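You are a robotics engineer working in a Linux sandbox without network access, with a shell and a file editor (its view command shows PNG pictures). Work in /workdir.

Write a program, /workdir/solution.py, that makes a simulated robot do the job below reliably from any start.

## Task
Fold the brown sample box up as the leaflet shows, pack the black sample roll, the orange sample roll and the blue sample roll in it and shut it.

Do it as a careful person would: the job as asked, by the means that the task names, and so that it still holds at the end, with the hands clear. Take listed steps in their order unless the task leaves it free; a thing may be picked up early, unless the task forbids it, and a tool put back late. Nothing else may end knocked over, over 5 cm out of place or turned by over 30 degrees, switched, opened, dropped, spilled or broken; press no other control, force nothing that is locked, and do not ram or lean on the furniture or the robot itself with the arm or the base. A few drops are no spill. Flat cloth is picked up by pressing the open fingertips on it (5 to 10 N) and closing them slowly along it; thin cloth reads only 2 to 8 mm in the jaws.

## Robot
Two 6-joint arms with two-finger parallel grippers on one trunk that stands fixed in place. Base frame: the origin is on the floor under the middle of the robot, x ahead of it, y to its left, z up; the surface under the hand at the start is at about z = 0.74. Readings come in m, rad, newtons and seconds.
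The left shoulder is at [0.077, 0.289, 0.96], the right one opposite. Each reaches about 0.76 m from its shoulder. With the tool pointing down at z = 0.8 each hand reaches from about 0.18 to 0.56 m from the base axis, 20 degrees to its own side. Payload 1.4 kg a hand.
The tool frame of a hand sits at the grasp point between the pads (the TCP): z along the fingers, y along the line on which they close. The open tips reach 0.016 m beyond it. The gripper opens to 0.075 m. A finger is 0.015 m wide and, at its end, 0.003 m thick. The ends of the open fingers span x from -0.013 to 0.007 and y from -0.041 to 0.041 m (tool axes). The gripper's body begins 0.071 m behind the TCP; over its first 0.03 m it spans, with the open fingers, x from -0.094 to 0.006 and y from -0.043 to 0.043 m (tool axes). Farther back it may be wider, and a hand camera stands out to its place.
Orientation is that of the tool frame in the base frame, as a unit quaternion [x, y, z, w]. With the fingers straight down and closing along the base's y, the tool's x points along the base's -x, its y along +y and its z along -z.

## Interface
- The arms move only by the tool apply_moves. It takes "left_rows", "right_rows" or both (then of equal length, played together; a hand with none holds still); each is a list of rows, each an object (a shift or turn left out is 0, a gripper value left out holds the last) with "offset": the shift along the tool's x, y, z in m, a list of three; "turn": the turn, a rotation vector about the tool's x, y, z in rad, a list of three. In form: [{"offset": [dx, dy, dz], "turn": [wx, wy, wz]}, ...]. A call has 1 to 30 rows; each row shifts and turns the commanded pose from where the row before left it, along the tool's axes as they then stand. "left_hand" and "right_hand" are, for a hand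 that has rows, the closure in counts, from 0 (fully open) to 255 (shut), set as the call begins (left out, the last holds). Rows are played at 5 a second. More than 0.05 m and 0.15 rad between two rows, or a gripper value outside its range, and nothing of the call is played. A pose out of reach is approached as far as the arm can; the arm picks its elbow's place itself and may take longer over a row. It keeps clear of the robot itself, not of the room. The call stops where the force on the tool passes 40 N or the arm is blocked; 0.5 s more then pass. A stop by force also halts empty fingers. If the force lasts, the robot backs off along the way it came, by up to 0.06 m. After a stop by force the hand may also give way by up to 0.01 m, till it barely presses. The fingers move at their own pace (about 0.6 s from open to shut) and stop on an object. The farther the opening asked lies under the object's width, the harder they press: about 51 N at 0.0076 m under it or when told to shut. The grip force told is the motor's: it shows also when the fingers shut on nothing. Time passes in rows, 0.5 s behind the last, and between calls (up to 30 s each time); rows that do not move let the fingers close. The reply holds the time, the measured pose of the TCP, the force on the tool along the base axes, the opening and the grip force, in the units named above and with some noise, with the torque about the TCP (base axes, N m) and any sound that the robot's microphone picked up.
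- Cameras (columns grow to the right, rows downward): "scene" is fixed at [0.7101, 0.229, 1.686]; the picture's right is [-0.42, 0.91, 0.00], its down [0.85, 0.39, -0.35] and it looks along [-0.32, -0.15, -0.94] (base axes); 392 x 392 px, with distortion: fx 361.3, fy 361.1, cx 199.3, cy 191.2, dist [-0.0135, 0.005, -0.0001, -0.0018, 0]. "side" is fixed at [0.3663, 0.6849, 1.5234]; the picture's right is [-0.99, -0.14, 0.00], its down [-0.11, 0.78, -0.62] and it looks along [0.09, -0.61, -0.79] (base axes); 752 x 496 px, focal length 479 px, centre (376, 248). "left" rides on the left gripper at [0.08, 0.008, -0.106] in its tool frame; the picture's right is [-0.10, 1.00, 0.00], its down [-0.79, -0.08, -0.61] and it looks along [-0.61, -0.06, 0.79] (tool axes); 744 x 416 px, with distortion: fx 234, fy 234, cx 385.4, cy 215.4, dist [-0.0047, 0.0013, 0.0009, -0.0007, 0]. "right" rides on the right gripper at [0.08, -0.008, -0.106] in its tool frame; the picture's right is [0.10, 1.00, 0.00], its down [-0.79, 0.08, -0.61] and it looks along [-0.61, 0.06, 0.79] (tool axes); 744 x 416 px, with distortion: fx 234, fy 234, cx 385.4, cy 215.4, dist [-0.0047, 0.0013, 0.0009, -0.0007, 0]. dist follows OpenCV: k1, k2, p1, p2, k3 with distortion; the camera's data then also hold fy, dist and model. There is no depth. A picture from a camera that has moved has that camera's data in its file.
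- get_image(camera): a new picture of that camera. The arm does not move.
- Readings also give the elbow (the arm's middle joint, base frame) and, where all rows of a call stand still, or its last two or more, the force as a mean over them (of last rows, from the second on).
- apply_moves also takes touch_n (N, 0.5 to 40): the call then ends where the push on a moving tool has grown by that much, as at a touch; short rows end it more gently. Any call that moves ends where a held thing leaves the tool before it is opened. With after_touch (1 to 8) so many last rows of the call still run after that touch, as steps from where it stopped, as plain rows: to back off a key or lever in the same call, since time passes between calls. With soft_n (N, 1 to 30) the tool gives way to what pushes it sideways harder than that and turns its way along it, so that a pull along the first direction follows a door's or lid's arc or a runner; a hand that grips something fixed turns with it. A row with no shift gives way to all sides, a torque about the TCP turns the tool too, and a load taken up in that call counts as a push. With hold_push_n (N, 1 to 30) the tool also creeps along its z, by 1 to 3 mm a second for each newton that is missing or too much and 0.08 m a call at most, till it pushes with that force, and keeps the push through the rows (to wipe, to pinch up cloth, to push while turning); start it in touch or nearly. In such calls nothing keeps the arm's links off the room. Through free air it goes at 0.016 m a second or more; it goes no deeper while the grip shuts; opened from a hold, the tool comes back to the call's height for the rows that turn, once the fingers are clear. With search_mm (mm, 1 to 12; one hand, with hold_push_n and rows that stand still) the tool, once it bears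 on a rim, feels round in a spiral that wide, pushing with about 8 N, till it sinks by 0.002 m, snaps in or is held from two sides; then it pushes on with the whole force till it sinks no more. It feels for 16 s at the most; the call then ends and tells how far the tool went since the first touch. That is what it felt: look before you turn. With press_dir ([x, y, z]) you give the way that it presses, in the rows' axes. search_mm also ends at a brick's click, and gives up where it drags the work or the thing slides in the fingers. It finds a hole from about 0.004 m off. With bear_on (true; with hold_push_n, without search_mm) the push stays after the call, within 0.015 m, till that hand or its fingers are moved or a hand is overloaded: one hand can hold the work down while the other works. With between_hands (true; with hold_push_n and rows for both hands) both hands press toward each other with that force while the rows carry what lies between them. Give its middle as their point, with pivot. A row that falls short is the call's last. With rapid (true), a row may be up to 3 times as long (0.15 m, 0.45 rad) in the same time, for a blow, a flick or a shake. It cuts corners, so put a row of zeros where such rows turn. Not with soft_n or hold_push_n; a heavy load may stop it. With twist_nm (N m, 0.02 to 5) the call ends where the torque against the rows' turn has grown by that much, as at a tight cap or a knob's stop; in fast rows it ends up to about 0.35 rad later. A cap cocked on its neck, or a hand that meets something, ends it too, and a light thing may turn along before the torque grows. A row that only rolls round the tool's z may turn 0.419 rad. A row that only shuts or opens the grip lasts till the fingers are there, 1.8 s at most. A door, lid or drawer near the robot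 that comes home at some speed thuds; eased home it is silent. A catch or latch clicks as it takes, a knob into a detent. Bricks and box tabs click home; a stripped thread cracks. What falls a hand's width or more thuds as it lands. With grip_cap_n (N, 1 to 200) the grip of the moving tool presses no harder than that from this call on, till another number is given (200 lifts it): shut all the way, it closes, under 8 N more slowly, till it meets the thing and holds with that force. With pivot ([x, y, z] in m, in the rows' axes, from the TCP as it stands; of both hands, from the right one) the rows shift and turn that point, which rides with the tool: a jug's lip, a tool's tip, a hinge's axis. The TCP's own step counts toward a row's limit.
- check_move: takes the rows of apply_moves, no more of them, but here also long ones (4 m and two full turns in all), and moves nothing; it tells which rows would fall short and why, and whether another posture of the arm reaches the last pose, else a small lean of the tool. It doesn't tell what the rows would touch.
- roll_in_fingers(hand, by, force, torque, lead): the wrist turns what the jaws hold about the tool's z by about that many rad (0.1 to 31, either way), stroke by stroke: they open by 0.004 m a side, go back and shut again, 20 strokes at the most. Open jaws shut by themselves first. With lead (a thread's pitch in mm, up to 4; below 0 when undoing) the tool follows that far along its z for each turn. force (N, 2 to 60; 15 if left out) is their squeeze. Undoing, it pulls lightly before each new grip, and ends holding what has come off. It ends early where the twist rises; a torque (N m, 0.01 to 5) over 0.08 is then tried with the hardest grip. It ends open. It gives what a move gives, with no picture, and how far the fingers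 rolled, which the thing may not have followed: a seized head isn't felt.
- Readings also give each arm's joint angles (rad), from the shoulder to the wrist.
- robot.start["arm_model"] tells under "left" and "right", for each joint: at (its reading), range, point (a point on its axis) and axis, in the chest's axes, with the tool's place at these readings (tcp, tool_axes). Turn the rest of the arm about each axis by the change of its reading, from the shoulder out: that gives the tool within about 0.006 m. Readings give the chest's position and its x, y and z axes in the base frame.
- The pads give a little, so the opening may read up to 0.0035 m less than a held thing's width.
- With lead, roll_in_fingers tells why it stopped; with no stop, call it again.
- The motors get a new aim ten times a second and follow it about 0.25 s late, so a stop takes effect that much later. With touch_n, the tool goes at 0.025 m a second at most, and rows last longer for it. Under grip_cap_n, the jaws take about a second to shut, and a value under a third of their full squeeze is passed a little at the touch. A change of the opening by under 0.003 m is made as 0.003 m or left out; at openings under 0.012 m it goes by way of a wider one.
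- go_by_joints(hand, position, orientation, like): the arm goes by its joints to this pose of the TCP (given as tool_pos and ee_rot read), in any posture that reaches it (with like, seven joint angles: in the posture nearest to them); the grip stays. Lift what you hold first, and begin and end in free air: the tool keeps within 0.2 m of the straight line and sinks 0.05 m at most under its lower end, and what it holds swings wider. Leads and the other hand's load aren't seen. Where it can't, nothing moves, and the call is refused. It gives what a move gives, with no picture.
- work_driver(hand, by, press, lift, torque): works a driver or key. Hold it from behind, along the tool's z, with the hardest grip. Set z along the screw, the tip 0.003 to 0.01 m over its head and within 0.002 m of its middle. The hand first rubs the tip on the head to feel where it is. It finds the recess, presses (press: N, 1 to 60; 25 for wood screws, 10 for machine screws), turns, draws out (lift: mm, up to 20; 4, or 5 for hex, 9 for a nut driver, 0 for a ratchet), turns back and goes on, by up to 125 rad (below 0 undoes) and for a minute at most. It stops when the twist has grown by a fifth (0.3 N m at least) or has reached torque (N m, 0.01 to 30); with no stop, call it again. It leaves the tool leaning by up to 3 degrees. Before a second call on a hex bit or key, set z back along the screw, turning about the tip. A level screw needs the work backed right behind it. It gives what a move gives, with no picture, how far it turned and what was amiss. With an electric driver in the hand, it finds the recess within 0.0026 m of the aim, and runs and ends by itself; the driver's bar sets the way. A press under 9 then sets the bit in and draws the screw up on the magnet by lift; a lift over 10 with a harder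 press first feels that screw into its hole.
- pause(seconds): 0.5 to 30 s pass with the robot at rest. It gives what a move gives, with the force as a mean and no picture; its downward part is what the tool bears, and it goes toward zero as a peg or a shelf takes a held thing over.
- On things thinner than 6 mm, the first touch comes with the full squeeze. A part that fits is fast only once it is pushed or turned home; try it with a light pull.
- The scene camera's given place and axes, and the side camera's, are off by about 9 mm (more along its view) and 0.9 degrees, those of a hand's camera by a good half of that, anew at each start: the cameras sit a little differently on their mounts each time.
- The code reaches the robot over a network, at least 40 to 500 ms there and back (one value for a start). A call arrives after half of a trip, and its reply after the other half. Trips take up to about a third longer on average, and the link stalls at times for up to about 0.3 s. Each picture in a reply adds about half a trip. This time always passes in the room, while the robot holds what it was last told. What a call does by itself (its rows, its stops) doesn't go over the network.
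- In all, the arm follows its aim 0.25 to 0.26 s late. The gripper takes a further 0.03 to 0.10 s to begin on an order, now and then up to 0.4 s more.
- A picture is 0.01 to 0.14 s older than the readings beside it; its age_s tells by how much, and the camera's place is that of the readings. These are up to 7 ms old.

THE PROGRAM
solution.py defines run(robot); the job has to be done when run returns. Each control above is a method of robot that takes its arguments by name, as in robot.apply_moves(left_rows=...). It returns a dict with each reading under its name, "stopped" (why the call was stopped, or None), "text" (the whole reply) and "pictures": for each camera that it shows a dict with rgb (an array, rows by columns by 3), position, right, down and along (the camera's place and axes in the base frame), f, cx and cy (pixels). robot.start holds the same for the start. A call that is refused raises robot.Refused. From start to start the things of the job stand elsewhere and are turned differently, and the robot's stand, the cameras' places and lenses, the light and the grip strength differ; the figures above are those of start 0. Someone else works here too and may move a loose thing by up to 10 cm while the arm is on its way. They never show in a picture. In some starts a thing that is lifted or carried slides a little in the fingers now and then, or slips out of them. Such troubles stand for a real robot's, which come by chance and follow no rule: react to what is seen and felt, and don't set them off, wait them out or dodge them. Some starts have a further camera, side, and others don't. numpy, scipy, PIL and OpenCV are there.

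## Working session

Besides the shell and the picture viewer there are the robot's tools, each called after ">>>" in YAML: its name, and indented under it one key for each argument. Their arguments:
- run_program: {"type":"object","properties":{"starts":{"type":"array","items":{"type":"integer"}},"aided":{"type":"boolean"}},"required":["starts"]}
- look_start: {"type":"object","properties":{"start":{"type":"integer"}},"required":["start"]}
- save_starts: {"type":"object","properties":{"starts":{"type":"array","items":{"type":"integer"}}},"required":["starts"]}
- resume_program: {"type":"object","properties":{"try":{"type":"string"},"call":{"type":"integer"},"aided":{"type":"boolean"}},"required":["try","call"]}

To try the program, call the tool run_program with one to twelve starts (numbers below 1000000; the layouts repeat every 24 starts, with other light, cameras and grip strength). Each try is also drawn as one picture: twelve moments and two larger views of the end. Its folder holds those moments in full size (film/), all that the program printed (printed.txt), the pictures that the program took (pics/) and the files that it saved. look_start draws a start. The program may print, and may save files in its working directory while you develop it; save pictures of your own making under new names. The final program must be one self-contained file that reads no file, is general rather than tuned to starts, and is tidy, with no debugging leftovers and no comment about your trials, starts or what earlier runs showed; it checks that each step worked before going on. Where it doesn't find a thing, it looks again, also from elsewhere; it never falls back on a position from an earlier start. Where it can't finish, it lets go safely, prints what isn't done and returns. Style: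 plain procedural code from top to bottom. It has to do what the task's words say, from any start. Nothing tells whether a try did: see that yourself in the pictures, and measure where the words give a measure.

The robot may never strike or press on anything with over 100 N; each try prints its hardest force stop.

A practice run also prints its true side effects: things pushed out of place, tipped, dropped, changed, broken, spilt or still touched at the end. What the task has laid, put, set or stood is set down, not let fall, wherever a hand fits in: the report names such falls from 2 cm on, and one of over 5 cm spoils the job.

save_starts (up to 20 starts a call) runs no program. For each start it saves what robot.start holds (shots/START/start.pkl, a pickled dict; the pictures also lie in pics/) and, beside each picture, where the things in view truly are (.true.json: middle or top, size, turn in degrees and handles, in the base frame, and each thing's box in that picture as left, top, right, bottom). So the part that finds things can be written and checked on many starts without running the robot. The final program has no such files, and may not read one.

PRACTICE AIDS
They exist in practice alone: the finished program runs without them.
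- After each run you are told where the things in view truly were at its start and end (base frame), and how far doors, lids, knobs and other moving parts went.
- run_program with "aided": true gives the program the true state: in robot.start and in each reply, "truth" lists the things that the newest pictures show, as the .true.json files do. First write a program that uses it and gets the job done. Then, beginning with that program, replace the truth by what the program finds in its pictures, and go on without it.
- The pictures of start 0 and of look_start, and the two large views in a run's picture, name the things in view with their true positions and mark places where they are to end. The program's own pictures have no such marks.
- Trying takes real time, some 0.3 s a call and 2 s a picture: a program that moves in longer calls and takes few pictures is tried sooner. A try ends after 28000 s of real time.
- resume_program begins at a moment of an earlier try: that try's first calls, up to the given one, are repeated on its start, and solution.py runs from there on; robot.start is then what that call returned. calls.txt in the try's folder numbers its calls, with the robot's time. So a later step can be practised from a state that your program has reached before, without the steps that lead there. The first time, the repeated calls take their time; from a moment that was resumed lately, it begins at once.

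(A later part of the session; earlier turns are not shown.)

>>> run_program:
  starts: [1,4,6,9,18,19,22,0,12,13,15,17]
  aided: true

```text
start 1: the program ran to its end; ended at 991 s after 512 calls; force stops 0; side effects: none; picture: runs/070_start1/film.png
truly, at the start (base frame, m): brown sample box middle [0.503, 0.089, 0.741], turned -5.0 degrees; black sample roll middle [0.617, -0.125, 0.752], turned -38.0 degrees; brown sample box inside top [0.503, 0.091, 0.743], turned -5.0 degrees; orange sample roll middle [0.382, -0.118, 0.752], turned -114.0 degrees; blue sample roll middle [0.291, 0.074, 0.752], turned -145.0 degrees; brown sample box left front ear middle [0.393, -0.008, 0.741], turned to 0.0 degrees (shut 90.0, open 0.0); brown sample box inner wall middle [0.489, -0.061, 0.741], turned to 0.0 degrees (shut 90.0, open 0.0); brown sample box left side middle [0.403, 0.098, 0.741], turned to 0.0 degrees (shut 90.0, open 0.0); brown sample box wall top middle [0.491, -0.039, 0.741], turned to 0.0 degrees (shut 90.0, open 0.0); brown sample box left back ear middle [0.413, 0.203, 0.741], turned to 0.0 degrees (shut 90.0, open 0.0); brown sample box front wall middle [0.493, -0.016, 0.741], turned to -0.0 degrees (shut 90.0, open 0.0); brown sample box left lid wing middle [0.431, 0.305, 0.741], turned to 0.0 degrees (shut 90.0, open 0.0); brown sample box back wall middle [0.513, 0.194, 0.741], turned to -0.0 degrees (shut 90.0, open 0.0); brown sample box right front ear middle [0.593, -0.027, 0.741], turned to 0.0 degrees (shut 90.0, open 0.0); brown sample box lid middle [0.522, 0.294, 0.741], turned to 0.0 degrees (shut 90.0, open 0.0); brown sample box right side middle [0.603, 0.08, 0.741], turned to 0.0 degrees (shut 90.0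, open 0.0)
truly, at the end (base frame, m): brown sample box middle [0.415, 0.086, 0.742], turned 6.0 degrees; black sample roll middle [0.539, -0.325, 0.752], turned -38.0 degrees; brown sample box inside top [0.415, 0.088, 0.743], turned 6.0 degrees; orange sample roll middle [0.374, -0.318, 0.752], turned -112.0 degrees; blue sample roll middle [0.278, -0.32, 0.752], turned -146.0 degrees; brown sample box left lid wing middle [0.302, 0.284, 0.742], turned to 1.2 degrees (shut 90.0, open 0.0); brown sample box lid flap middle [0.384, 0.387, 0.742], turned to 0.1 degrees (shut 90.0, open 0.0); brown sample box lid middle [0.394, 0.291, 0.741], turned to 0.2 degrees (shut 90.0, open 0.0); brown sample box left back ear middle [0.347, 0.163, 0.76], turned to 88.3 degrees (shut 90.0, open 0.0); brown sample box right lid wing middle [0.484, 0.303, 0.742], turned to 0.5 degrees (shut 90.0, open 0.0); brown sample box back wall middle [0.404, 0.191, 0.742], turned to -0.2 degrees (shut 90.0, open 0.0); brown sample box right back ear middle [0.466, 0.175, 0.761], turned to 89.3 degrees (shut 90.0, open 0.0); brown sample box left side middle [0.334, 0.077, 0.761], turned to 89.9 degrees (shut 90.0, open 0.0); brown sample box right side middle [0.497, 0.094, 0.761], turned to 88.3 degrees (shut 90.0, open 0.0); brown sample box left front ear middle [0.366, -0.003, 0.76], turned to 89.5 degrees (shut 90.0, open 0.0); brown sample box wall top middle [0.424, 0.003, 0.78], turned to 79.1 degrees (shut 90.0, open 0.0)
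truly, parts that move: brown sample box left front ear turns from 90 (shut) to 0 (open) degrees: 0 at the start, -29.2 to 144.8 on the way, 89.5 at the end; brown sample box inner wall turns from 90 (shut) to 0 (open) degrees: 0 at the start, 0 to 109.2 on the way, 99.6 at the end; brown sample box left side turns from 90 (shut) to 0 (open) degrees: 0 at the start, 0 to 148.4 on the way, 89.9 at the end; brown sample box wall top turns from 90 (shut) to 0 (open) degrees: 0 at the start, 0 to 97.4 on the way, 79.1 at the end; brown sample box left back ear turns from 90 (shut) to 0 (open) degrees: 0 at the start, -29.9 to 148.7 on the way, 88.3 at the end; brown sample box front wall turns from 90 (shut) to 0 (open) degrees: -0 at the start, -2.9 to 91.6 on the way, 89.3 at the end; brown sample box left lid wing turns from 90 (shut) to 0 (open) degrees: 0 at the start, 0 to 1.4 on the way, 1.2 at the end; brown sample box back wall turns from 90 (shut) to 0 (open) degrees: -0 at the start, -1.3 to 13.6 on the way, -0.2 at the end
To set the side walls upright did not work at once.
To set the side walls upright did not work at once.
Trouble when trying to raise the back wall: the box is not where it should be
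Trouble when trying to raise the back wall: the box is not where it should be
Trouble when trying to raise the back wall: the fingers shut on nothing
The job is not done: I could not raise the back wall, nor any step after that.
END step 9 t990 LS90 RS88 LFE90 RFE90? LBE88 RBE89 FW89? WT79 IW100?

start 4: the program ran to its end; ended at 1275 s after 633 calls; force stops 0; side effects: none; picture: runs/070_start4/film.png
truly, at the start (base frame, m): brown sample box middle [0.405, 0.128, 0.741], turned 8.0 degrees; black sample roll middle [0.38, -0.342, 0.752], turned -37.0 degrees; brown sample box inside top [0.405, 0.13, 0.743], turned 8.0 degrees; orange sample roll middle [0.26, -0.105, 0.752], turned -5.0 degrees; blue sample roll middle [0.448, -0.202, 0.752], turned 49.0 degrees; brown sample box left side middle [0.305, 0.114, 0.741], turned to 0.0 degrees (shut 90.0, open 0.0); brown sample box left front ear middle [0.321, 0.008, 0.741], turned to 0.0 degrees (shut 90.0, open 0.0); brown sample box left back ear middle [0.291, 0.218, 0.741], turned to 0.0 degrees (shut 90.0, open 0.0); brown sample box front wall middle [0.42, 0.023, 0.741], turned to -0.0 degrees (shut 90.0, open 0.0); brown sample box wall top middle [0.423, 0.001, 0.741], turned to 0.0 degrees (shut 90.0, open 0.0); brown sample box inner wall middle [0.426, -0.021, 0.741], turned to 0.0 degrees (shut 90.0, open 0.0); brown sample box back wall middle [0.39, 0.233, 0.741], turned to -0.0 degrees (shut 90.0, open 0.0); brown sample box left lid wing middle [0.285, 0.322, 0.741], turned to 0.0 degrees (shut 90.0, open 0.0); brown sample box right side middle [0.505, 0.142, 0.741], turned to 0.0 degrees (shut 90.0, open 0.0); brown sample box right front ear middle [0.52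, 0.037, 0.741], turned to 0.0 degrees (shut 90.0, open 0.0); brown sample box lid middle [0.376, 0.332, 0.741], turned to 0.0 degrees (shut 90.0, open 0.0)
truly, at the end (base frame, m): brown sample box middle [0.393, 0.017, 0.741], turned 4.0 degrees; brown sample box inside top [0.393, 0.018, 0.743], turned 4.0 degrees; orange sample roll middle [0.415, -0.016, 0.755], turned -92.0 degrees; blue sample roll middle [0.35, -0.02, 0.755], turned 55.0 degrees; brown sample box left back ear middle [0.328, 0.096, 0.76], turned to 89.2 degrees (shut 90.0, open 0.0); brown sample box back wall middle [0.387, 0.104, 0.761], turned to 86.3 degrees (shut 90.0, open 0.0); brown sample box left front ear middle [0.341, -0.071, 0.76], turned to 89.5 degrees (shut 90.0, open 0.0); brown sample box right back ear middle [0.447, 0.104, 0.761], turned to 89.2 degrees (shut 90.0, open 0.0); brown sample box wall top middle [0.399, -0.067, 0.78], turned to 79.8 degrees (shut 90.0, open 0.0); brown sample box front wall middle [0.399, -0.07, 0.761], turned to 89.3 degrees (shut 90.0, open 0.0); brown sample box lid flap middle [0.398, -0.058, 0.775], turned to 87.7 degrees (shut 90.0, open 0.0); brown sample box inner wall middle [0.398, -0.063, 0.762], turned to 99.0 degrees (shut 90.0, open 0.0); brown sample box left lid wing middle [0.316, 0.015, 0.77], turned to 88.7 degrees (shut 90.0, open 0.0); brown sample box lid middle [0.392, 0.024, 0.784], turned to 90.2 degrees (shut 90.0, open 0.0); brown sample box right front ear middle [0.457, -0.063, 0.761], turned to 89.5 degrees (shut 90.0, open 0.0); brown sample box left side middle [0.312, 0.011, 0.761], turned to 89.8 degrees (shut 90.0, open 0.0)
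truly, parts that move: brown sample box left side turns from 90 (shut) to 0 (open) degrees: 0 at the start, -0.1 to 147.9 on the way, 89.8 at the end; brown sample box left front ear turns from 90 (shut) to 0 (open) degrees: 0 at the start, -27.8 to 144.4 on the way, 89.5 at the end; brown sample box left back ear turns from 90 (shut) to 0 (open) degrees: 0 at the start, -27.8 to 151.3 on the way, 89.2 at the end; brown sample box front wall turns from 90 (shut) to 0 (open) degrees: -0 at the start, -1.2 to 90.9 on the way, 89.3 at the end; brown sample box wall top turns from 90 (shut) to 0 (open) degrees: 0 at the start, 0 to 98.4 on the way, 79.8 at the end; brown sample box inner wall turns from 90 (shut) to 0 (open) degrees: 0 at the start, 0 to 111.4 on the way, 99 at the end; brown sample box back wall turns from 90 (shut) to 0 (open) degrees: -0 at the start, -1.7 to 90.7 on the way, 86.3 at the end; brown sample box left lid wing turns from 90 (shut) to 0 (open) degrees: 0 at the start, 0 to 148.4 on the way, 88.7 at the end
END step 16 t1275 LS90? RS89?/92 LFE90 RFE90 LBE89/92 RBE89 FW89 WT80 IW99 BW86/88 LID90 FL88 LW89/92 RW87?

start 6: the program ran to its end; ended at 1278 s after 682 calls; force stops 0; side effects: none; picture: runs/070_start6/film.png
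truly, at the start (base frame, m): brown sample box middle [0.483, 0.025, 0.741], turned -7.0 degrees; black sample roll middle [0.449, -0.33, 0.752], turned -35.0 degrees; brown sample box inside top [0.484, 0.026, 0.743], turned -7.0 degrees; orange sample roll middle [0.457, -0.193, 0.752], turned 166.0 degrees; blue sample roll middle [0.699, -0.322, 0.752], turned 30.0 degrees; brown sample box left side middle [0.384, 0.037, 0.741], turned to 0.0 degrees (shut 90.0, open 0.0); brown sample box left front ear middle [0.371, -0.069, 0.741], turned to 0.0 degrees (shut 90.0, open 0.0); brown sample box left back ear middle [0.397, 0.141, 0.741], turned to 0.0 degrees (shut 90.0, open 0.0); brown sample box inner wall middle [0.465, -0.124, 0.741], turned to 0.0 degrees (shut 90.0, open 0.0); brown sample box wall top middle [0.468, -0.102, 0.741], turned to 0.0 degrees (shut 90.0, open 0.0); brown sample box front wall middle [0.47, -0.08, 0.741], turned to -0.0 degrees (shut 90.0, open 0.0); brown sample box back wall middle [0.497, 0.13, 0.741], turned to -0.0 degrees (shut 90.0, open 0.0); brown sample box left lid wing middle [0.419, 0.243, 0.741], turned to 0.0 degrees (shut 90.0, open 0.0); brown sample box right front ear middle [0.57, -0.094, 0.741], turned to 0.0 degrees (shut 90.0, open 0.0); brown sample box lid middle [0.509, 0.229, 0.741], turned to 0.0 degrees (shut 90.0, open 0.0); brown sample box right side middle [0.583, 0.012, 0.741], turned to 0.0 degrees (shut 90.0, open 0.0)
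truly, at the end (base frame, m): brown sample box middle [0.43, 0.03, 0.741], turned 10.0 degrees; black sample roll middle [0.412, 0.064, 0.755], turned -10.0 degrees; brown sample box inside top [0.43, 0.031, 0.743], turned 10.0 degrees; orange sample roll middle [0.456, 0.0, 0.755], turned 175.0 degrees; blue sample roll middle [0.392, -0.007, 0.755], turned -66.0 degrees; brown sample box left back ear middle [0.357, 0.101, 0.761], turned to 89.8 degrees (shut 90.0, open 0.0); brown sample box back wall middle [0.415, 0.115, 0.761], turned to 90.0 degrees (shut 90.0, open 0.0); brown sample box right back ear middle [0.475, 0.122, 0.761], turned to 89.7 degrees (shut 90.0, open 0.0); brown sample box left front ear middle [0.387, -0.063, 0.761], turned to 89.5 degrees (shut 90.0, open 0.0); brown sample box wall top middle [0.445, -0.053, 0.78], turned to 81.2 degrees (shut 90.0, open 0.0); brown sample box front wall middle [0.445, -0.056, 0.761], turned to 89.3 degrees (shut 90.0, open 0.0); brown sample box inner wall middle [0.444, -0.049, 0.762], turned to 97.6 degrees (shut 90.0, open 0.0); brown sample box lid flap middle [0.444, -0.045, 0.758], turned to 88.0 degrees (shut 90.0, open 0.0); brown sample box left lid wing middle [0.353, 0.019, 0.762], turned to 88.1 degrees (shut 90.0, open 0.0); brown sample box lid middle [0.429, 0.034, 0.776], turned to 92.3 degrees (shut 90.0, open 0.0); brown sample box left side middle [0.35, 0.015, 0.761], turned to 89.2 degrees (shut 90.0, open 0.0)
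truly, parts that move: brown sample box left side turns from 90 (shut) to 0 (open) degrees: 0 at the start, -0.1 to 147.1 on the way, 89.2 at the end; brown sample box left front ear turns from 90 (shut) to 0 (open) degrees: 0 at the start, -26.5 to 144.9 on the way, 89.5 at the end; brown sample box left back ear turns from 90 (shut) to 0 (open) degrees: 0 at the start, -27 to 153 on the way, 89.8 at the end; brown sample box inner wall turns from 90 (shut) to 0 (open) degrees: 0 at the start, 0 to 106.8 on the way, 97.6 at the end; brown sample box wall top turns from 90 (shut) to 0 (open) degrees: 0 at the start, 0 to 98.2 on the way, 81.2 at the end; brown sample box front wall turns from 90 (shut) to 0 (open) degrees: -0 at the start, -0.4 to 90.9 on the way, 89.3 at the end; brown sample box back wall turns from 90 (shut) to 0 (open) degrees: -0 at the start, -1.6 to 90 on the way, 90 at the end; brown sample box left lid wing turns from 90 (shut) to 0 (open) degrees: 0 at the start, 0 to 147.3 on the way, 88.1 at the end
To set the side walls upright did not work at once.
To shut the lid did not work at once.
END step 16 t1278 LS89 RS89? LFE90 RFE90? LBE90 RBE90 FW89 WT81/78 IW98/100 BW90/88 LID92 FL88 LW88 RW87?

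start 9: the program ran to its end; ended at 696 s after 361 calls; force stops 0; side effects: none; picture: runs/070_start9/film.png
truly, at the start (base frame, m): brown sample box middle [0.455, 0.127, 0.741], turned -16.0 degrees; black sample roll middle [0.492, -0.212, 0.752], turned -70.0 degrees; brown sample box inside top [0.455, 0.129, 0.743], turned -16.0 degrees; orange sample roll middle [0.443, -0.119, 0.752], turned 0.0 degrees; blue sample roll middle [0.344, -0.157, 0.752], turned 34.0 degrees; brown sample box left front ear middle [0.329, 0.051, 0.741], turned to 0.0 degrees (shut 90.0, open 0.0); brown sample box left side middle [0.358, 0.154, 0.741], turned to 0.0 degrees (shut 90.0, open 0.0); brown sample box front wall middle [0.426, 0.025, 0.741], turned to -0.0 degrees (shut 90.0, open 0.0); brown sample box wall top middle [0.42, 0.004, 0.741], turned to 0.0 degrees (shut 90.0, open 0.0); brown sample box inner wall middle [0.414, -0.017, 0.741], turned to 0.0 degrees (shut 90.0, open 0.0); brown sample box left back ear middle [0.386, 0.255, 0.741], turned to 0.0 degrees (shut 90.0, open 0.0); brown sample box right front ear middle [0.523, -0.002, 0.741], turned to 0.0 degrees (shut 90.0, open 0.0); brown sample box back wall middle [0.483, 0.229, 0.741], turned to -0.0 degrees (shut 90.0, open 0.0); brown sample box right side middle [0.552, 0.1, 0.741], turned to 0.0 degrees (shut 90.0, open 0.0); brown sample box right back ear middle [0.579, 0.202, 0.741], turned to 0.0 degrees (shut 90.0, open 0.0); brown sample box left lid wing middle [0.423, 0.353, 0.741], turned to 0.0 degrees (shut 90.0, open 0.0)
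truly, at the end (base frame, m): brown sample box middle [0.365, -0.002, 0.742], turned 7.0 degrees; black sample roll middle [0.533, -0.323, 0.752], turned -70.0 degrees; brown sample box inside top [0.365, 0.0, 0.743], turned 7.0 degrees; orange sample roll middle [0.436, -0.319, 0.752], turned 0.0 degrees; blue sample roll middle [0.333, -0.32, 0.752], turned 34.0 degrees; brown sample box lid flap middle [0.331, 0.299, 0.742], turned to 0.1 degrees (shut 90.0, open 0.0); brown sample box left lid wing middle [0.251, 0.195, 0.742], turned to 1.3 degrees (shut 90.0, open 0.0); brown sample box lid middle [0.342, 0.203, 0.741], turned to 0.0 degrees (shut 90.0, open 0.0); brown sample box inner wall middle [0.382, -0.144, 0.771], turned to 0.8 degrees (shut 90.0, open 0.0); brown sample box right lid wing middle [0.432, 0.216, 0.742], turned to 0.1 degrees (shut 90.0, open 0.0); brown sample box wall top middle [0.379, -0.125, 0.76], turned to 1.3 degrees (shut 90.0, open 0.0); brown sample box left front ear middle [0.316, -0.093, 0.762], turned to 85.3 degrees (shut 90.0, open 0.0); brown sample box front wall middle [0.377, -0.105, 0.75], turned to 26.9 degrees (shut 90.0, open 0.0); brown sample box back wall middle [0.353, 0.103, 0.742], turned to -0.0 degrees (shut 90.0, open 0.0); brown sample box left back ear middle [0.295, 0.074, 0.762], turned to 90.0 degrees (shut 90.0, open 0.0); brown sample box right back ear middle [0.417, 0.088, 0.763], turned to 88.8 degrees (shut 90.0, open 0.0)
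truly, parts that move: brown sample box left front ear turns from 90 (shut) to 0 (open) degrees: 0 at the start, -22.8 to 144.7 on the way, 85.3 at the end; brown sample box left side turns from 90 (shut) to 0 (open) degrees: 0 at the start, 0 to 145.8 on the way, 86.5 at the end; brown sample box front wall turns from 90 (shut) to 0 (open) degrees: -0 at the start, -0.1 to 53.9 on the way, 26.9 at the end; brown sample box wall top turns from 90 (shut) to 0 (open) degrees: 0 at the start, 0 to 1.4 on the way, 1.3 at the end; brown sample box inner wall turns from 90 (shut) to 0 (open) degrees: 0 at the start, 0 to 0.8 on the way, 0.8 at the end; brown sample box left back ear turns from 90 (shut) to 0 (open) degrees: 0 at the start, -23.3 to 151.9 on the way, 90 at the end; brown sample box right front ear turns from 90 (shut) to 0 (open) degrees: 0 at the start, -6.3 to 144 on the way, 85.9 at the end; brown sample box back wall turns from 90 (shut) to 0 (open) degrees: -0 at the start, -3.1 to 14.5 on the way, -0 at the end
To set the side walls upright did not work at once.
To set the side walls upright did not work at once.
To set the side walls upright did not work at once.
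The job is not done: I could not set the side walls upright, nor any step after that.
END step 7 t696 LS86? RS83?/81 LFE85 RFE86? LBE90 RBE89 FW27/30 BW-0/3 LID0/-3

start 18: the program ran to its end; ended at 1390 s after 686 calls; force stops 0; side effects: none; picture: runs/070_start18/film.png
truly, at the start (base frame, m): brown sample box middle [0.45, 0.085, 0.741], turned 36.0 degrees; black sample roll middle [0.494, -0.191, 0.752], turned 170.0 degrees; brown sample box inside top [0.449, 0.086, 0.743], turned 36.0 degrees; orange sample roll middle [0.598, -0.324, 0.752], turned 164.0 degrees; blue sample roll middle [0.716, -0.135, 0.752], turned -98.0 degrees; brown sample box left back ear middle [0.307, 0.111, 0.741], turned to 0.0 degrees (shut 90.0, open 0.0); brown sample box left side middle [0.369, 0.026, 0.741], turned to 0.0 degrees (shut 90.0, open 0.0); brown sample box back wall middle [0.388, 0.171, 0.741], turned to -0.0 degrees (shut 90.0, open 0.0); brown sample box left lid wing middle [0.253, 0.2, 0.741], turned to 0.0 degrees (shut 90.0, open 0.0); brown sample box lid middle [0.329, 0.252, 0.741], turned to 0.0 degrees (shut 90.0, open 0.0); brown sample box left front ear middle [0.432, -0.06, 0.741], turned to 0.0 degrees (shut 90.0, open 0.0); brown sample box right back ear middle [0.469, 0.229, 0.741], turned to 0.0 degrees (shut 90.0, open 0.0); brown sample box front wall middle [0.513, 0.0, 0.741], turned to -0.0 degrees (shut 90.0, open 0.0); brown sample box right side middle [0.532, 0.144, 0.741], turned to 0.0 degrees (shut 90.0, open 0.0); brown sample box right lid wing middle [0.401, 0.308, 0.741], turned to 0.0 degrees (shut 90.0, open 0.0); brown sample box wall top middle [0.526, -0.018, 0.741], turned to -0.0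 degrees (shut 90.0, open 0.0)
truly, at the end (base frame, m): brown sample box middle [0.443, -0.009, 0.741], turned 7.0 degrees; brown sample box inside top [0.443, -0.007, 0.743], turned 7.0 degrees; orange sample roll middle [0.468, -0.039, 0.755], turned 172.0 degrees; blue sample roll middle [0.402, -0.045, 0.755], turned -91.0 degrees; brown sample box left front ear middle [0.395, -0.099, 0.761], turned to 89.5 degrees (shut 90.0, open 0.0); brown sample box wall top middle [0.453, -0.092, 0.78], turned to 79.4 degrees (shut 90.0, open 0.0); brown sample box left back ear middle [0.373, 0.067, 0.761], turned to 89.5 degrees (shut 90.0, open 0.0); brown sample box front wall middle [0.453, -0.095, 0.761], turned to 89.3 degrees (shut 90.0, open 0.0); brown sample box inner wall middle [0.452, -0.088, 0.762], turned to 99.4 degrees (shut 90.0, open 0.0); brown sample box lid flap middle [0.452, -0.084, 0.758], turned to 87.8 degrees (shut 90.0, open 0.0); brown sample box back wall middle [0.432, 0.077, 0.761], turned to 89.8 degrees (shut 90.0, open 0.0); brown sample box left side middle [0.362, -0.019, 0.761], turned to 89.4 degrees (shut 90.0, open 0.0); brown sample box right back ear middle [0.492, 0.081, 0.76], turned to 89.5 degrees (shut 90.0, open 0.0); brown sample box left lid wing middle [0.365, -0.015, 0.762], turned to 87.1 degrees (shut 90.0, open 0.0); brown sample box right front ear middle [0.511, -0.084, 0.76], turned to 89.5 degrees (shut 90.0, open 0.0); brown sample box lid middle [0.442, -0.004, 0.776], turned to 92.5 degrees (shut 90.0, open 0.0)
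truly, parts that move: brown sample box left back ear turns from 90 (shut) to 0 (open) degrees: 0 at the start, -26.8 to 151 on the way, 89.5 at the end; brown sample box left side turns from 90 (shut) to 0 (open) degrees: 0 at the start, -0.1 to 147 on the way, 89.4 at the end; brown sample box back wall turns from 90 (shut) to 0 (open) degrees: -0 at the start, -1.5 to 90.7 on the way, 89.8 at the end; brown sample box left lid wing turns from 90 (shut) to 0 (open) degrees: 0 at the start, 0 to 145.4 on the way, 87.1 at the end; brown sample box lid turns from 90 (shut) to 0 (open) degrees: 0 at the start, -2.6 to 92.5 on the way, 92.5 at the end; brown sample box left front ear turns from 90 (shut) to 0 (open) degrees: 0 at the start, -26.2 to 144.5 on the way, 89.5 at the end; brown sample box right back ear turns from 90 (shut) to 0 (open) degrees: 0 at the start, -34.3 to 149.7 on the way, 89.5 at the end; brown sample box front wall turns from 90 (shut) to 0 (open) degrees: -0 at the start, -0.5 to 90.9 on the way, 89.3 at the end
To shut the lid did not work at once.
END step 16 t1390 LS89 RS90?/92 LFE90 RFE90 LBE90 RBE90 FW89 WT79 IW99 BW90 LID92/90 FL88 LW87 RW87?

start 19: the program ran to its end; ended at 1452 s after 804 calls; force stops 0; side effects: none; picture: runs/070_start19/film.png
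truly, at the start (base frame, m): brown sample box middle [0.418, 0.223, 0.741], turned -8.0 degrees; black sample roll middle [0.402, -0.197, 0.752], turned 15.0 degrees; brown sample box inside top [0.418, 0.225, 0.743], turned -8.0 degrees; orange sample roll middle [0.326, -0.021, 0.752], turned -125.0 degrees; blue sample roll middle [0.526, -0.144, 0.752], turned 67.0 degrees; brown sample box left side middle [0.318, 0.237, 0.741], turned to 0.0 degrees (shut 90.0, open 0.0); brown sample box left front ear middle [0.304, 0.131, 0.741], turned to 0.0 degrees (shut 90.0, open 0.0); brown sample box front wall middle [0.403, 0.118, 0.741], turned to -0.0 degrees (shut 90.0, open 0.0); brown sample box left back ear middle [0.333, 0.341, 0.741], turned to 0.0 degrees (shut 90.0, open 0.0); brown sample box wall top middle [0.4, 0.096, 0.741], turned to 0.0 degrees (shut 90.0, open 0.0); brown sample box back wall middle [0.433, 0.328, 0.741], turned to -0.0 degrees (shut 90.0, open 0.0); brown sample box inner wall middle [0.397, 0.074, 0.741], turned to 0.0 degrees (shut 90.0, open 0.0); brown sample box right side middle [0.518, 0.209, 0.741], turned to 0.0 degrees (shut 90.0, open 0.0); brown sample box right front ear middle [0.502, 0.103, 0.741], turned to 0.0 degrees (shut 90.0, open 0.0); brown sample box right back ear middle [0.532, 0.313, 0.741], turned to 0.0 degrees (shut 90.0, open 0.0); brown sample box left lid wing middle [0.357, 0.443, 0.741], turned to 0.0 degrees (shut 90.0, open 0.0)
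truly, at the end (base frame, m): brown sample box middle [0.471, -0.069, 0.741], turned -15.0 degrees; black sample roll middle [0.453, -0.026, 0.755], turned 1.0 degrees; brown sample box inside top [0.472, -0.067, 0.743], turned -15.0 degrees; orange sample roll middle [0.485, -0.098, 0.755], turned -144.0 degrees; blue sample roll middle [0.414, -0.079, 0.755], turned -42.0 degrees; brown sample box left front ear middle [0.393, -0.133, 0.761], turned to 89.5 degrees (shut 90.0, open 0.0); brown sample box wall top middle [0.449, -0.149, 0.78], turned to 81.3 degrees (shut 90.0, open 0.0); brown sample box front wall middle [0.448, -0.152, 0.761], turned to 89.3 degrees (shut 90.0, open 0.0); brown sample box inner wall middle [0.45, -0.145, 0.762], turned to 97.5 degrees (shut 90.0, open 0.0); brown sample box left lid wing middle [0.432, 0.083, 0.841], turned to 85.6 degrees (shut 90.0, open 0.0); brown sample box right front ear middle [0.506, -0.165, 0.761], turned to 89.5 degrees (shut 90.0, open 0.0); brown sample box lid flap middle [0.514, 0.087, 0.917], turned to 83.2 degrees (shut 90.0, open 0.0); brown sample box left side middle [0.392, -0.047, 0.761], turned to 88.2 degrees (shut 90.0, open 0.0); brown sample box lid middle [0.511, 0.074, 0.834], turned to 48.3 degrees (shut 90.0, open 0.0); brown sample box left back ear middle [0.435, 0.028, 0.761], turned to 89.8 degrees (shut 90.0, open 0.0); brown sample box right side middle [0.551, -0.09, 0.761], turned to 88.2 degrees (shut 90.0, open 0.0)
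truly, parts that move: brown sample box left side turns from 90 (shut) to 0 (open) degrees: 0 at the start, -0.1 to 148.8 on the way, 88.2 at the end; brown sample box left front ear turns from 90 (shut) to 0 (open) degrees: 0 at the start, -31.1 to 143.8 on the way, 89.5 at the end; brown sample box front wall turns from 90 (shut) to 0 (open) degrees: -0 at the start, -0.9 to 90.9 on the way, 89.3 at the end; brown sample box left back ear turns from 90 (shut) to 0 (open) degrees: 0 at the start, -31.7 to 150.1 on the way, 89.8 at the end; brown sample box wall top turns from 90 (shut) to 0 (open) degrees: 0 at the start, 0 to 98.1 on the way, 81.3 at the end; brown sample box back wall turns from 90 (shut) to 0 (open) degrees: -0 at the start, -3.1 to 52.2 on the way, 22.8 at the end; brown sample box inner wall turns from 90 (shut) to 0 (open) degrees: 0 at the start, 0 to 104.4 on the way, 97.5 at the end; brown sample box right side turns from 90 (shut) to 0 (open) degrees: 0 at the start, 0 to 147.2 on the way, 88.2 at the end
Trouble when trying to raise the back wall: the box is not where it should be
To raise the back wall did not work at once.
To shut the lid did not work at once.
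Trouble when trying to shut the lid: the box is not where it should be
To shut the lid did not work at once.
The job is not done: I could not shut the lid, nor any step after that.
END step 16 t1452 LS88 RS88/91 LFE90 RFE90 LBE90 RBE90? FW89 WT81/78 IW98/100 BW23/26 LID48/46 FL83/85 LW86 RW82?/89

start 22: the program ran to its end; ended at 1337 s after 718 calls; force stops 0; side effects: none; picture: runs/070_start22/film.png
truly, at the start (base frame, m): brown sample box middle [0.448, 0.253, 0.741], turned -10.0 degrees; black sample roll middle [0.418, -0.107, 0.752], turned -78.0 degrees; brown sample box inside top [0.448, 0.254, 0.743], turned -10.0 degrees; orange sample roll middle [0.461, -0.012, 0.752], turned 64.0 degrees; blue sample roll middle [0.56, -0.064, 0.752], turned -20.0 degrees; brown sample box left front ear middle [0.33, 0.166, 0.741], turned to 0.0 degrees (shut 90.0, open 0.0); brown sample box front wall middle [0.429, 0.148, 0.741], turned to -0.0 degrees (shut 90.0, open 0.0); brown sample box left side middle [0.349, 0.271, 0.741], turned to 0.0 degrees (shut 90.0, open 0.0); brown sample box wall top middle [0.425, 0.126, 0.741], turned to 0.0 degrees (shut 90.0, open 0.0); brown sample box inner wall middle [0.421, 0.105, 0.741], turned to 0.0 degrees (shut 90.0, open 0.0); brown sample box right front ear middle [0.528, 0.13, 0.741], turned to 0.0 degrees (shut 90.0, open 0.0); brown sample box left back ear middle [0.368, 0.374, 0.741], turned to 0.0 degrees (shut 90.0, open 0.0); brown sample box right side middle [0.547, 0.235, 0.741], turned to 0.0 degrees (shut 90.0, open 0.0); brown sample box back wall middle [0.467, 0.357, 0.741], turned to -0.0 degrees (shut 90.0, open 0.0); brown sample box right back ear middle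 [0.565, 0.338, 0.741], turned to 0.0 degrees (shut 90.0, open 0.0); brown sample box left lid wing middle [0.396, 0.474, 0.741], turned to 0.0 degrees (shut 90.0, open 0.0)
truly, at the end (base frame, m): brown sample box middle [0.448, 0.006, 0.741], turned 7.0 degrees; black sample roll middle [0.431, 0.04, 0.755], turned -34.0 degrees; brown sample box inside top [0.448, 0.008, 0.743], turned 7.0 degrees; orange sample roll middle [0.473, -0.024, 0.755], turned 77.0 degrees; blue sample roll middle [0.404, -0.028, 0.755], turned -88.0 degrees; brown sample box left front ear middle [0.4, -0.083, 0.761], turned to 89.5 degrees (shut 90.0, open 0.0); brown sample box left back ear middle [0.379, 0.082, 0.761], turned to 89.2 degrees (shut 90.0, open 0.0); brown sample box back wall middle [0.438, 0.094, 0.761], turned to 86.4 degrees (shut 90.0, open 0.0); brown sample box wall top middle [0.458, -0.077, 0.78], turned to 80.3 degrees (shut 90.0, open 0.0); brown sample box front wall middle [0.458, -0.08, 0.761], turned to 89.3 degrees (shut 90.0, open 0.0); brown sample box lid flap middle [0.457, -0.068, 0.772], turned to 87.3 degrees (shut 90.0, open 0.0); brown sample box inner wall middle [0.457, -0.073, 0.762], turned to 98.4 degrees (shut 90.0, open 0.0); brown sample box right back ear middle [0.498, 0.096, 0.761], turned to 89.2 degrees (shut 90.0, open 0.0); brown sample box left side middle [0.367, -0.003, 0.761], turned to 89.3 degrees (shut 90.0, open 0.0); brown sample box left lid wing middle [0.371, 0.002, 0.769], turned to 87.6 degrees (shut 90.0, open 0.0); brown sample box right front ear middle [0.516, -0.07, 0.761], turned to 89.5 degrees (shut 90.0, open 0.0)
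truly, parts that move: brown sample box left front ear turns from 90 (shut) to 0 (open) degrees: 0 at the start, -26.3 to 144.5 on the way, 89.5 at the end; brown sample box front wall turns from 90 (shut) to 0 (open) degrees: -0 at the start, -0.1 to 90.8 on the way, 89.3 at the end; brown sample box left side turns from 90 (shut) to 0 (open) degrees: 0 at the start, 0 to 147 on the way, 89.3 at the end; brown sample box wall top turns from 90 (shut) to 0 (open) degrees: 0 at the start, 0 to 98.3 on the way, 80.3 at the end; brown sample box inner wall turns from 90 (shut) to 0 (open) degrees: 0 at the start, 0 to 110.8 on the way, 98.4 at the end; brown sample box right front ear turns from 90 (shut) to 0 (open) degrees: 0 at the start, -23.5 to 144.3 on the way, 89.5 at the end; brown sample box left back ear turns from 90 (shut) to 0 (open) degrees: 0 at the start, -26.8 to 150.4 on the way, 89.2 at the end; brown sample box right side turns from 90 (shut) to 0 (open) degrees: 0 at the start, 0 to 146 on the way, 89.2 at the end
To fold the lid's wings in did not work at once.
Trouble when trying to pack the black roll: the black roll is not where it should be
END step 16 t1337 LS89 RS89?/91 LFE90 RFE90 LBE89/92 RBE89 FW89 WT80/78 IW98 BW86 LID91? FL87 LW88/90 RW87?/89

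start 0: the program ran to its end; ended at 1576 s after 815 calls; force stops 0; side effects: none; picture: runs/070_start0/film.png
truly, at the start (base frame, m): brown sample box middle [0.401, 0.146, 0.741], turned -11.0 degrees; black sample roll middle [0.392, -0.193, 0.752], turned 142.0 degrees; brown sample box inside top [0.402, 0.148, 0.743], turned -11.0 degrees; orange sample roll middle [0.405, -0.094, 0.752], turned 45.0 degrees; blue sample roll middle [0.558, -0.126, 0.752], turned 1.0 degrees; brown sample box left side middle [0.303, 0.165, 0.741], turned to 0.0 degrees (shut 90.0, open 0.0); brown sample box left front ear middle [0.283, 0.06, 0.741], turned to 0.0 degrees (shut 90.0, open 0.0); brown sample box front wall middle [0.382, 0.043, 0.741], turned to -0.0 degrees (shut 90.0, open 0.0); brown sample box wall top middle [0.377, 0.021, 0.741], turned to 0.0 degrees (shut 90.0, open 0.0); brown sample box inner wall middle [0.373, -0.001, 0.741], turned to 0.0 degrees (shut 90.0, open 0.0); brown sample box left back ear middle [0.323, 0.268, 0.741], turned to 0.0 degrees (shut 90.0, open 0.0); brown sample box back wall middle [0.421, 0.25, 0.741], turned to -0.0 degrees (shut 90.0, open 0.0); brown sample box right side middle [0.5, 0.128, 0.741], turned to 0.0 degrees (shut 90.0, open 0.0); brown sample box right front ear middle [0.48, 0.023, 0.741], turned to 0.0 degrees (shut 90.0, open 0.0); brown sample box right back ear middle [0.52, 0.231, 0.741], turned to 0.0 degrees (shut 90.0, open 0.0); brown sample box left lid wing middle [0.351, 0.369, 0.741], turned to 0.0 degrees (shut 90.0, open 0.0)
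truly, at the end (base frame, m): brown sample box middle [0.407, -0.003, 0.741], turned 4.0 degrees; brown sample box inside top [0.407, -0.002, 0.743], turned 4.0 degrees; orange sample roll middle [0.426, -0.038, 0.755], turned 50.0 degrees; blue sample roll middle [0.369, -0.036, 0.755], turned -53.0 degrees; brown sample box left front ear middle [0.354, -0.09, 0.761], turned to 89.5 degrees (shut 90.0, open 0.0); brown sample box wall top middle [0.412, -0.087, 0.78], turned to 81.9 degrees (shut 90.0, open 0.0); brown sample box left back ear middle [0.342, 0.076, 0.761], turned to 89.7 degrees (shut 90.0, open 0.0); brown sample box front wall middle [0.413, -0.09, 0.761], turned to 89.3 degrees (shut 90.0, open 0.0); brown sample box inner wall middle [0.412, -0.083, 0.762], turned to 96.9 degrees (shut 90.0, open 0.0); brown sample box back wall middle [0.401, 0.083, 0.761], turned to 89.2 degrees (shut 90.0, open 0.0); brown sample box lid flap middle [0.412, -0.079, 0.758], turned to 86.9 degrees (shut 90.0, open 0.0); brown sample box right back ear middle [0.461, 0.083, 0.761], turned to 91.4 degrees (shut 90.0, open 0.0); brown sample box right front ear middle [0.47, -0.083, 0.761], turned to 89.5 degrees (shut 90.0, open 0.0); brown sample box left side middle [0.325, -0.009, 0.761], turned to 89.3 degrees (shut 90.0, open 0.0); brown sample box left lid wing middle [0.33, -0.005, 0.762], turned to 89.7 degrees (shut 90.0, open 0.0); brown sample box lid middle [0.407, 0.002, 0.776], turned to 93.1 degrees (shut 90.0, open 0.0)
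truly, parts that move: brown sample box left side turns from 90 (shut) to 0 (open) degrees: 0 at the start, 0 to 148.1 on the way, 89.3 at the end; brown sample box left front ear turns from 90 (shut) to 0 (open) degrees: 0 at the start, -27.9 to 144.1 on the way, 89.5 at the end; brown sample box front wall turns from 90 (shut) to 0 (open) degrees: -0 at the start, -3.2 to 90.8 on the way, 89.3 at the end; brown sample box wall top turns from 90 (shut) to 0 (open) degrees: 0 at the start, 0 to 98.3 on the way, 81.9 at the end; brown sample box inner wall turns from 90 (shut) to 0 (open) degrees: 0 at the start, 0 to 104.5 on the way, 96.9 at the end; brown sample box left back ear turns from 90 (shut) to 0 (open) degrees: 0 at the start, -28.6 to 150.9 on the way, 89.7 at the end; brown sample box back wall turns from 90 (shut) to 0 (open) degrees: -0 at the start, -1.3 to 89.3 on the way, 89.2 at the end; brown sample box right side turns from 90 (shut) to 0 (open) degrees: 0 at the start, 0 to 143.6 on the way, 89.4 at the end
To set the side walls upright did not work at once.
To set the side walls upright did not work at once.
To shut the lid did not work at once.
To shut the lid did not work at once.
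END step 16 t1576 LS89 RS89?/91 LFE90 RFE90 LBE90 RBE91 FW89 WT82/78 IW97/100 BW89/91 LID93/90 FL87 LW90/92 RW87?

start 12: the program ran to its end; ended at 1305 s after 675 calls; force stops 0; side effects: none; picture: runs/070_start12/film.png
truly, at the start (base frame, m): brown sample box middle [0.5, 0.218, 0.741], turned 8.0 degrees; black sample roll middle [0.473, -0.032, 0.752], turned 101.0 degrees; brown sample box inside top [0.5, 0.22, 0.743], turned 8.0 degrees; orange sample roll middle [0.583, -0.15, 0.752], turned -100.0 degrees; blue sample roll middle [0.559, -0.031, 0.752], turned -112.0 degrees; brown sample box left side middle [0.401, 0.204, 0.741], turned to 0.0 degrees (shut 90.0, open 0.0); brown sample box left back ear middle [0.386, 0.308, 0.741], turned to 0.0 degrees (shut 90.0, open 0.0); brown sample box left front ear middle [0.416, 0.098, 0.741], turned to 0.0 degrees (shut 90.0, open 0.0); brown sample box back wall middle [0.485, 0.323, 0.741], turned to -0.0 degrees (shut 90.0, open 0.0); brown sample box left lid wing middle [0.38, 0.412, 0.741], turned to 0.0 degrees (shut 90.0, open 0.0); brown sample box front wall middle [0.515, 0.114, 0.741], turned to -0.0 degrees (shut 90.0, open 0.0); brown sample box wall top middle [0.518, 0.091, 0.741], turned to 0.0 degrees (shut 90.0, open 0.0); brown sample box lid middle [0.471, 0.422, 0.741], turned to 0.0 degrees (shut 90.0, open 0.0); brown sample box inner wall middle [0.522, 0.07, 0.741], turned to 0.0 degrees (shut 90.0, open 0.0); brown sample box right side middle [0.6, 0.233, 0.741], turned to 0.0 degrees (shut 90.0, open 0.0); brown sample box right back ear middle [0.585, 0.336, 0.741], turned to 0.0 degrees (shut 90.0, open 0.0)
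truly, at the end (base frame, m): brown sample box middle [0.413, 0.041, 0.741], turned 1.0 degrees; black sample roll middle [0.402, 0.074, 0.755], turned 133.0 degrees; brown sample box inside top [0.413, 0.042, 0.743], turned 1.0 degrees; orange sample roll middle [0.438, 0.01, 0.755], turned -108.0 degrees; blue sample roll middle [0.37, 0.008, 0.755], turned -109.0 degrees; brown sample box left back ear middle [0.352, 0.123, 0.76], turned to 89.7 degrees (shut 90.0, open 0.0); brown sample box back wall middle [0.412, 0.128, 0.761], turned to 87.7 degrees (shut 90.0, open 0.0); brown sample box right back ear middle [0.472, 0.125, 0.761], turned to 89.9 degrees (shut 90.0, open 0.0); brown sample box left lid wing middle [0.336, 0.043, 0.765], turned to 87.2 degrees (shut 90.0, open 0.0); brown sample box left front ear middle [0.357, -0.044, 0.76], turned to 89.5 degrees (shut 90.0, open 0.0); brown sample box left side middle [0.332, 0.039, 0.761], turned to 90.3 degrees (shut 90.0, open 0.0); brown sample box wall top middle [0.415, -0.043, 0.78], turned to 81.4 degrees (shut 90.0, open 0.0); brown sample box lid middle [0.413, 0.047, 0.78], turned to 92.2 degrees (shut 90.0, open 0.0); brown sample box front wall middle [0.415, -0.046, 0.761], turned to 89.3 degrees (shut 90.0, open 0.0); brown sample box inner wall middle [0.415, -0.039, 0.762], turned to 97.4 degrees (shut 90.0, open 0.0); brown sample box lid flap middle [0.415, -0.035, 0.765], turned to 87.3 degrees (shut 90.0, open 0.0)
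truly, parts that move: brown sample box left side turns from 90 (shut) to 0 (open) degrees: 0 at the start, -0.1 to 150.7 on the way, 90.3 at the end; brown sample box left back ear turns from 90 (shut) to 0 (open) degrees: 0 at the start, -39.7 to 149.9 on the way, 89.7 at the end; brown sample box left front ear turns from 90 (shut) to 0 (open) degrees: 0 at the start, -39.1 to 144.8 on the way, 89.5 at the end; brown sample box back wall turns from 90 (shut) to 0 (open) degrees: -0 at the start, -0 to 90.7 on the way, 87.7 at the end; brown sample box left lid wing turns from 90 (shut) to 0 (open) degrees: 0 at the start, 0 to 145.3 on the way, 87.2 at the end; brown sample box front wall turns from 90 (shut) to 0 (open) degrees: -0 at the start, -2.2 to 90.9 on the way, 89.3 at the end; brown sample box wall top turns from 90 (shut) to 0 (open) degrees: 0 at the start, 0 to 98.5 on the way, 81.4 at the end; brown sample box lid turns from 90 (shut) to 0 (open) degrees: 0 at the start, -1.5 to 93.6 on the way, 92.2 at the end
Trouble when trying to pack the black roll: the black roll has moved
END step 16 t1305 LS90 RS89? LFE90 RFE90? LBE90 RBE90 FW89 WT81/78 IW97/100 BW88 LID92/89 FL87 LW87/91 RW89?

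start 13: the program ran to its end; ended at 1502 s after 670 calls; force stops 0; side effects: none; picture: runs/070_start13/film.png
truly, at the start (base frame, m): brown sample box middle [0.521, 0.204, 0.741], turned 61.0 degrees; black sample roll middle [0.429, -0.016, 0.752], turned -93.0 degrees; brown sample box inside top [0.52, 0.205, 0.743], turned 61.0 degrees; orange sample roll middle [0.578, -0.138, 0.752], turned -8.0 degrees; blue sample roll middle [0.455, -0.232, 0.752], turned -132.0 degrees; brown sample box left back ear middle [0.38, 0.168, 0.741], turned to 0.0 degrees (shut 90.0, open 0.0); brown sample box left lid wing middle [0.294, 0.227, 0.741], turned to 0.0 degrees (shut 90.0, open 0.0); brown sample box left side middle [0.472, 0.117, 0.741], turned to 0.0 degrees (shut 90.0, open 0.0); brown sample box back wall middle [0.429, 0.256, 0.741], turned to -0.0 degrees (shut 90.0, open 0.0); brown sample box lid middle [0.341, 0.306, 0.741], turned to -0.0 degrees (shut 90.0, open 0.0); brown sample box lid flap middle [0.258, 0.353, 0.741], turned to -0.0 degrees (shut 90.0, open 0.0); brown sample box left front ear middle [0.565, 0.065, 0.741], turned to 0.0 degrees (shut 90.0, open 0.0); brown sample box right lid wing middle [0.384, 0.386, 0.741], turned to 0.0 degrees (shut 90.0, open 0.0); brown sample box right back ear middle [0.479, 0.343, 0.741], turned to 0.0 degrees (shut 90.0, open 0.0); brown sample box front wall middle [0.613, 0.153, 0.741], turned to -0.0 degrees (shut 90.0, open 0.0); brown sample box right side middle [0.57, 0.292, 0.741], turned to 0.0 degrees (shut 90.0, open 0.0)
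truly, at the end (base frame, m): brown sample box middle [0.42, 0.05, 0.741], turned 10.0 degrees; black sample roll middle [0.403, 0.081, 0.755], turned -67.0 degrees; brown sample box inside top [0.42, 0.051, 0.743], turned 10.0 degrees; orange sample roll middle [0.447, 0.019, 0.755], turned -56.0 degrees; blue sample roll middle [0.381, 0.011, 0.755], turned -117.0 degrees; brown sample box left back ear middle [0.346, 0.121, 0.76], turned to 89.2 degrees (shut 90.0, open 0.0); brown sample box back wall middle [0.404, 0.136, 0.761], turned to 86.2 degrees (shut 90.0, open 0.0); brown sample box right back ear middle [0.464, 0.143, 0.76], turned to 89.2 degrees (shut 90.0, open 0.0); brown sample box lid middle [0.419, 0.057, 0.785], turned to 89.5 degrees (shut 90.0, open 0.0); brown sample box left lid wing middle [0.343, 0.04, 0.771], turned to 87.8 degrees (shut 90.0, open 0.0); brown sample box left front ear middle [0.378, -0.043, 0.761], turned to 89.5 degrees (shut 90.0, open 0.0); brown sample box left side middle [0.34, 0.035, 0.761], turned to 89.5 degrees (shut 90.0, open 0.0); brown sample box wall top middle [0.435, -0.032, 0.78], turned to 79.8 degrees (shut 90.0, open 0.0); brown sample box right lid wing middle [0.496, 0.068, 0.771], turned to 87.0 degrees (shut 90.0, open 0.0); brown sample box front wall middle [0.436, -0.036, 0.761], turned to 89.3 degrees (shut 90.0, open 0.0); brown sample box lid flap middle [0.434, -0.024, 0.777], turned to 87.9 degrees (shut 90.0, open 0.0)
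truly, parts that move: brown sample box left back ear turns from 90 (shut) to 0 (open) degrees: 0 at the start, -26.4 to 150.7 on the way, 89.2 at the end; brown sample box left lid wing turns from 90 (shut) to 0 (open) degrees: 0 at the start, 0 to 146.9 on the way, 87.8 at the end; brown sample box left side turns from 90 (shut) to 0 (open) degrees: 0 at the start, -0.1 to 146.9 on the way, 89.5 at the end; brown sample box back wall turns from 90 (shut) to 0 (open) degrees: -0 at the start, -1.3 to 90.7 on the way, 86.2 at the end; brown sample box lid turns from 90 (shut) to 0 (open) degrees: -0 at the start, -0.8 to 91.7 on the way, 89.5 at the end; brown sample box lid flap turns from 90 (shut) to 0 (open) degrees: -0 at the start, -13 to 137.8 on the way, 87.9 at the end; brown sample box left front ear turns from 90 (shut) to 0 (open) degrees: 0 at the start, -25.9 to 145.8 on the way, 89.5 at the end; brown sample box right lid wing turns from 90 (shut) to 0 (open) degrees: 0 at the start, 0 to 145.2 on the way, 87 at the end
To fold the lid's wings in did not work at once.
END step 16 t1502 LS90 RS90? LFE90 RFE90? LBE89/91 RBE89/91 FW89 WT80/78 IW99? BW86 LID90 FL88 LW88/91 RW87

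start 15: the program ran to its end; ended at 908 s after 514 calls; force stops 0; side effects: none; picture: runs/070_start15/film.png
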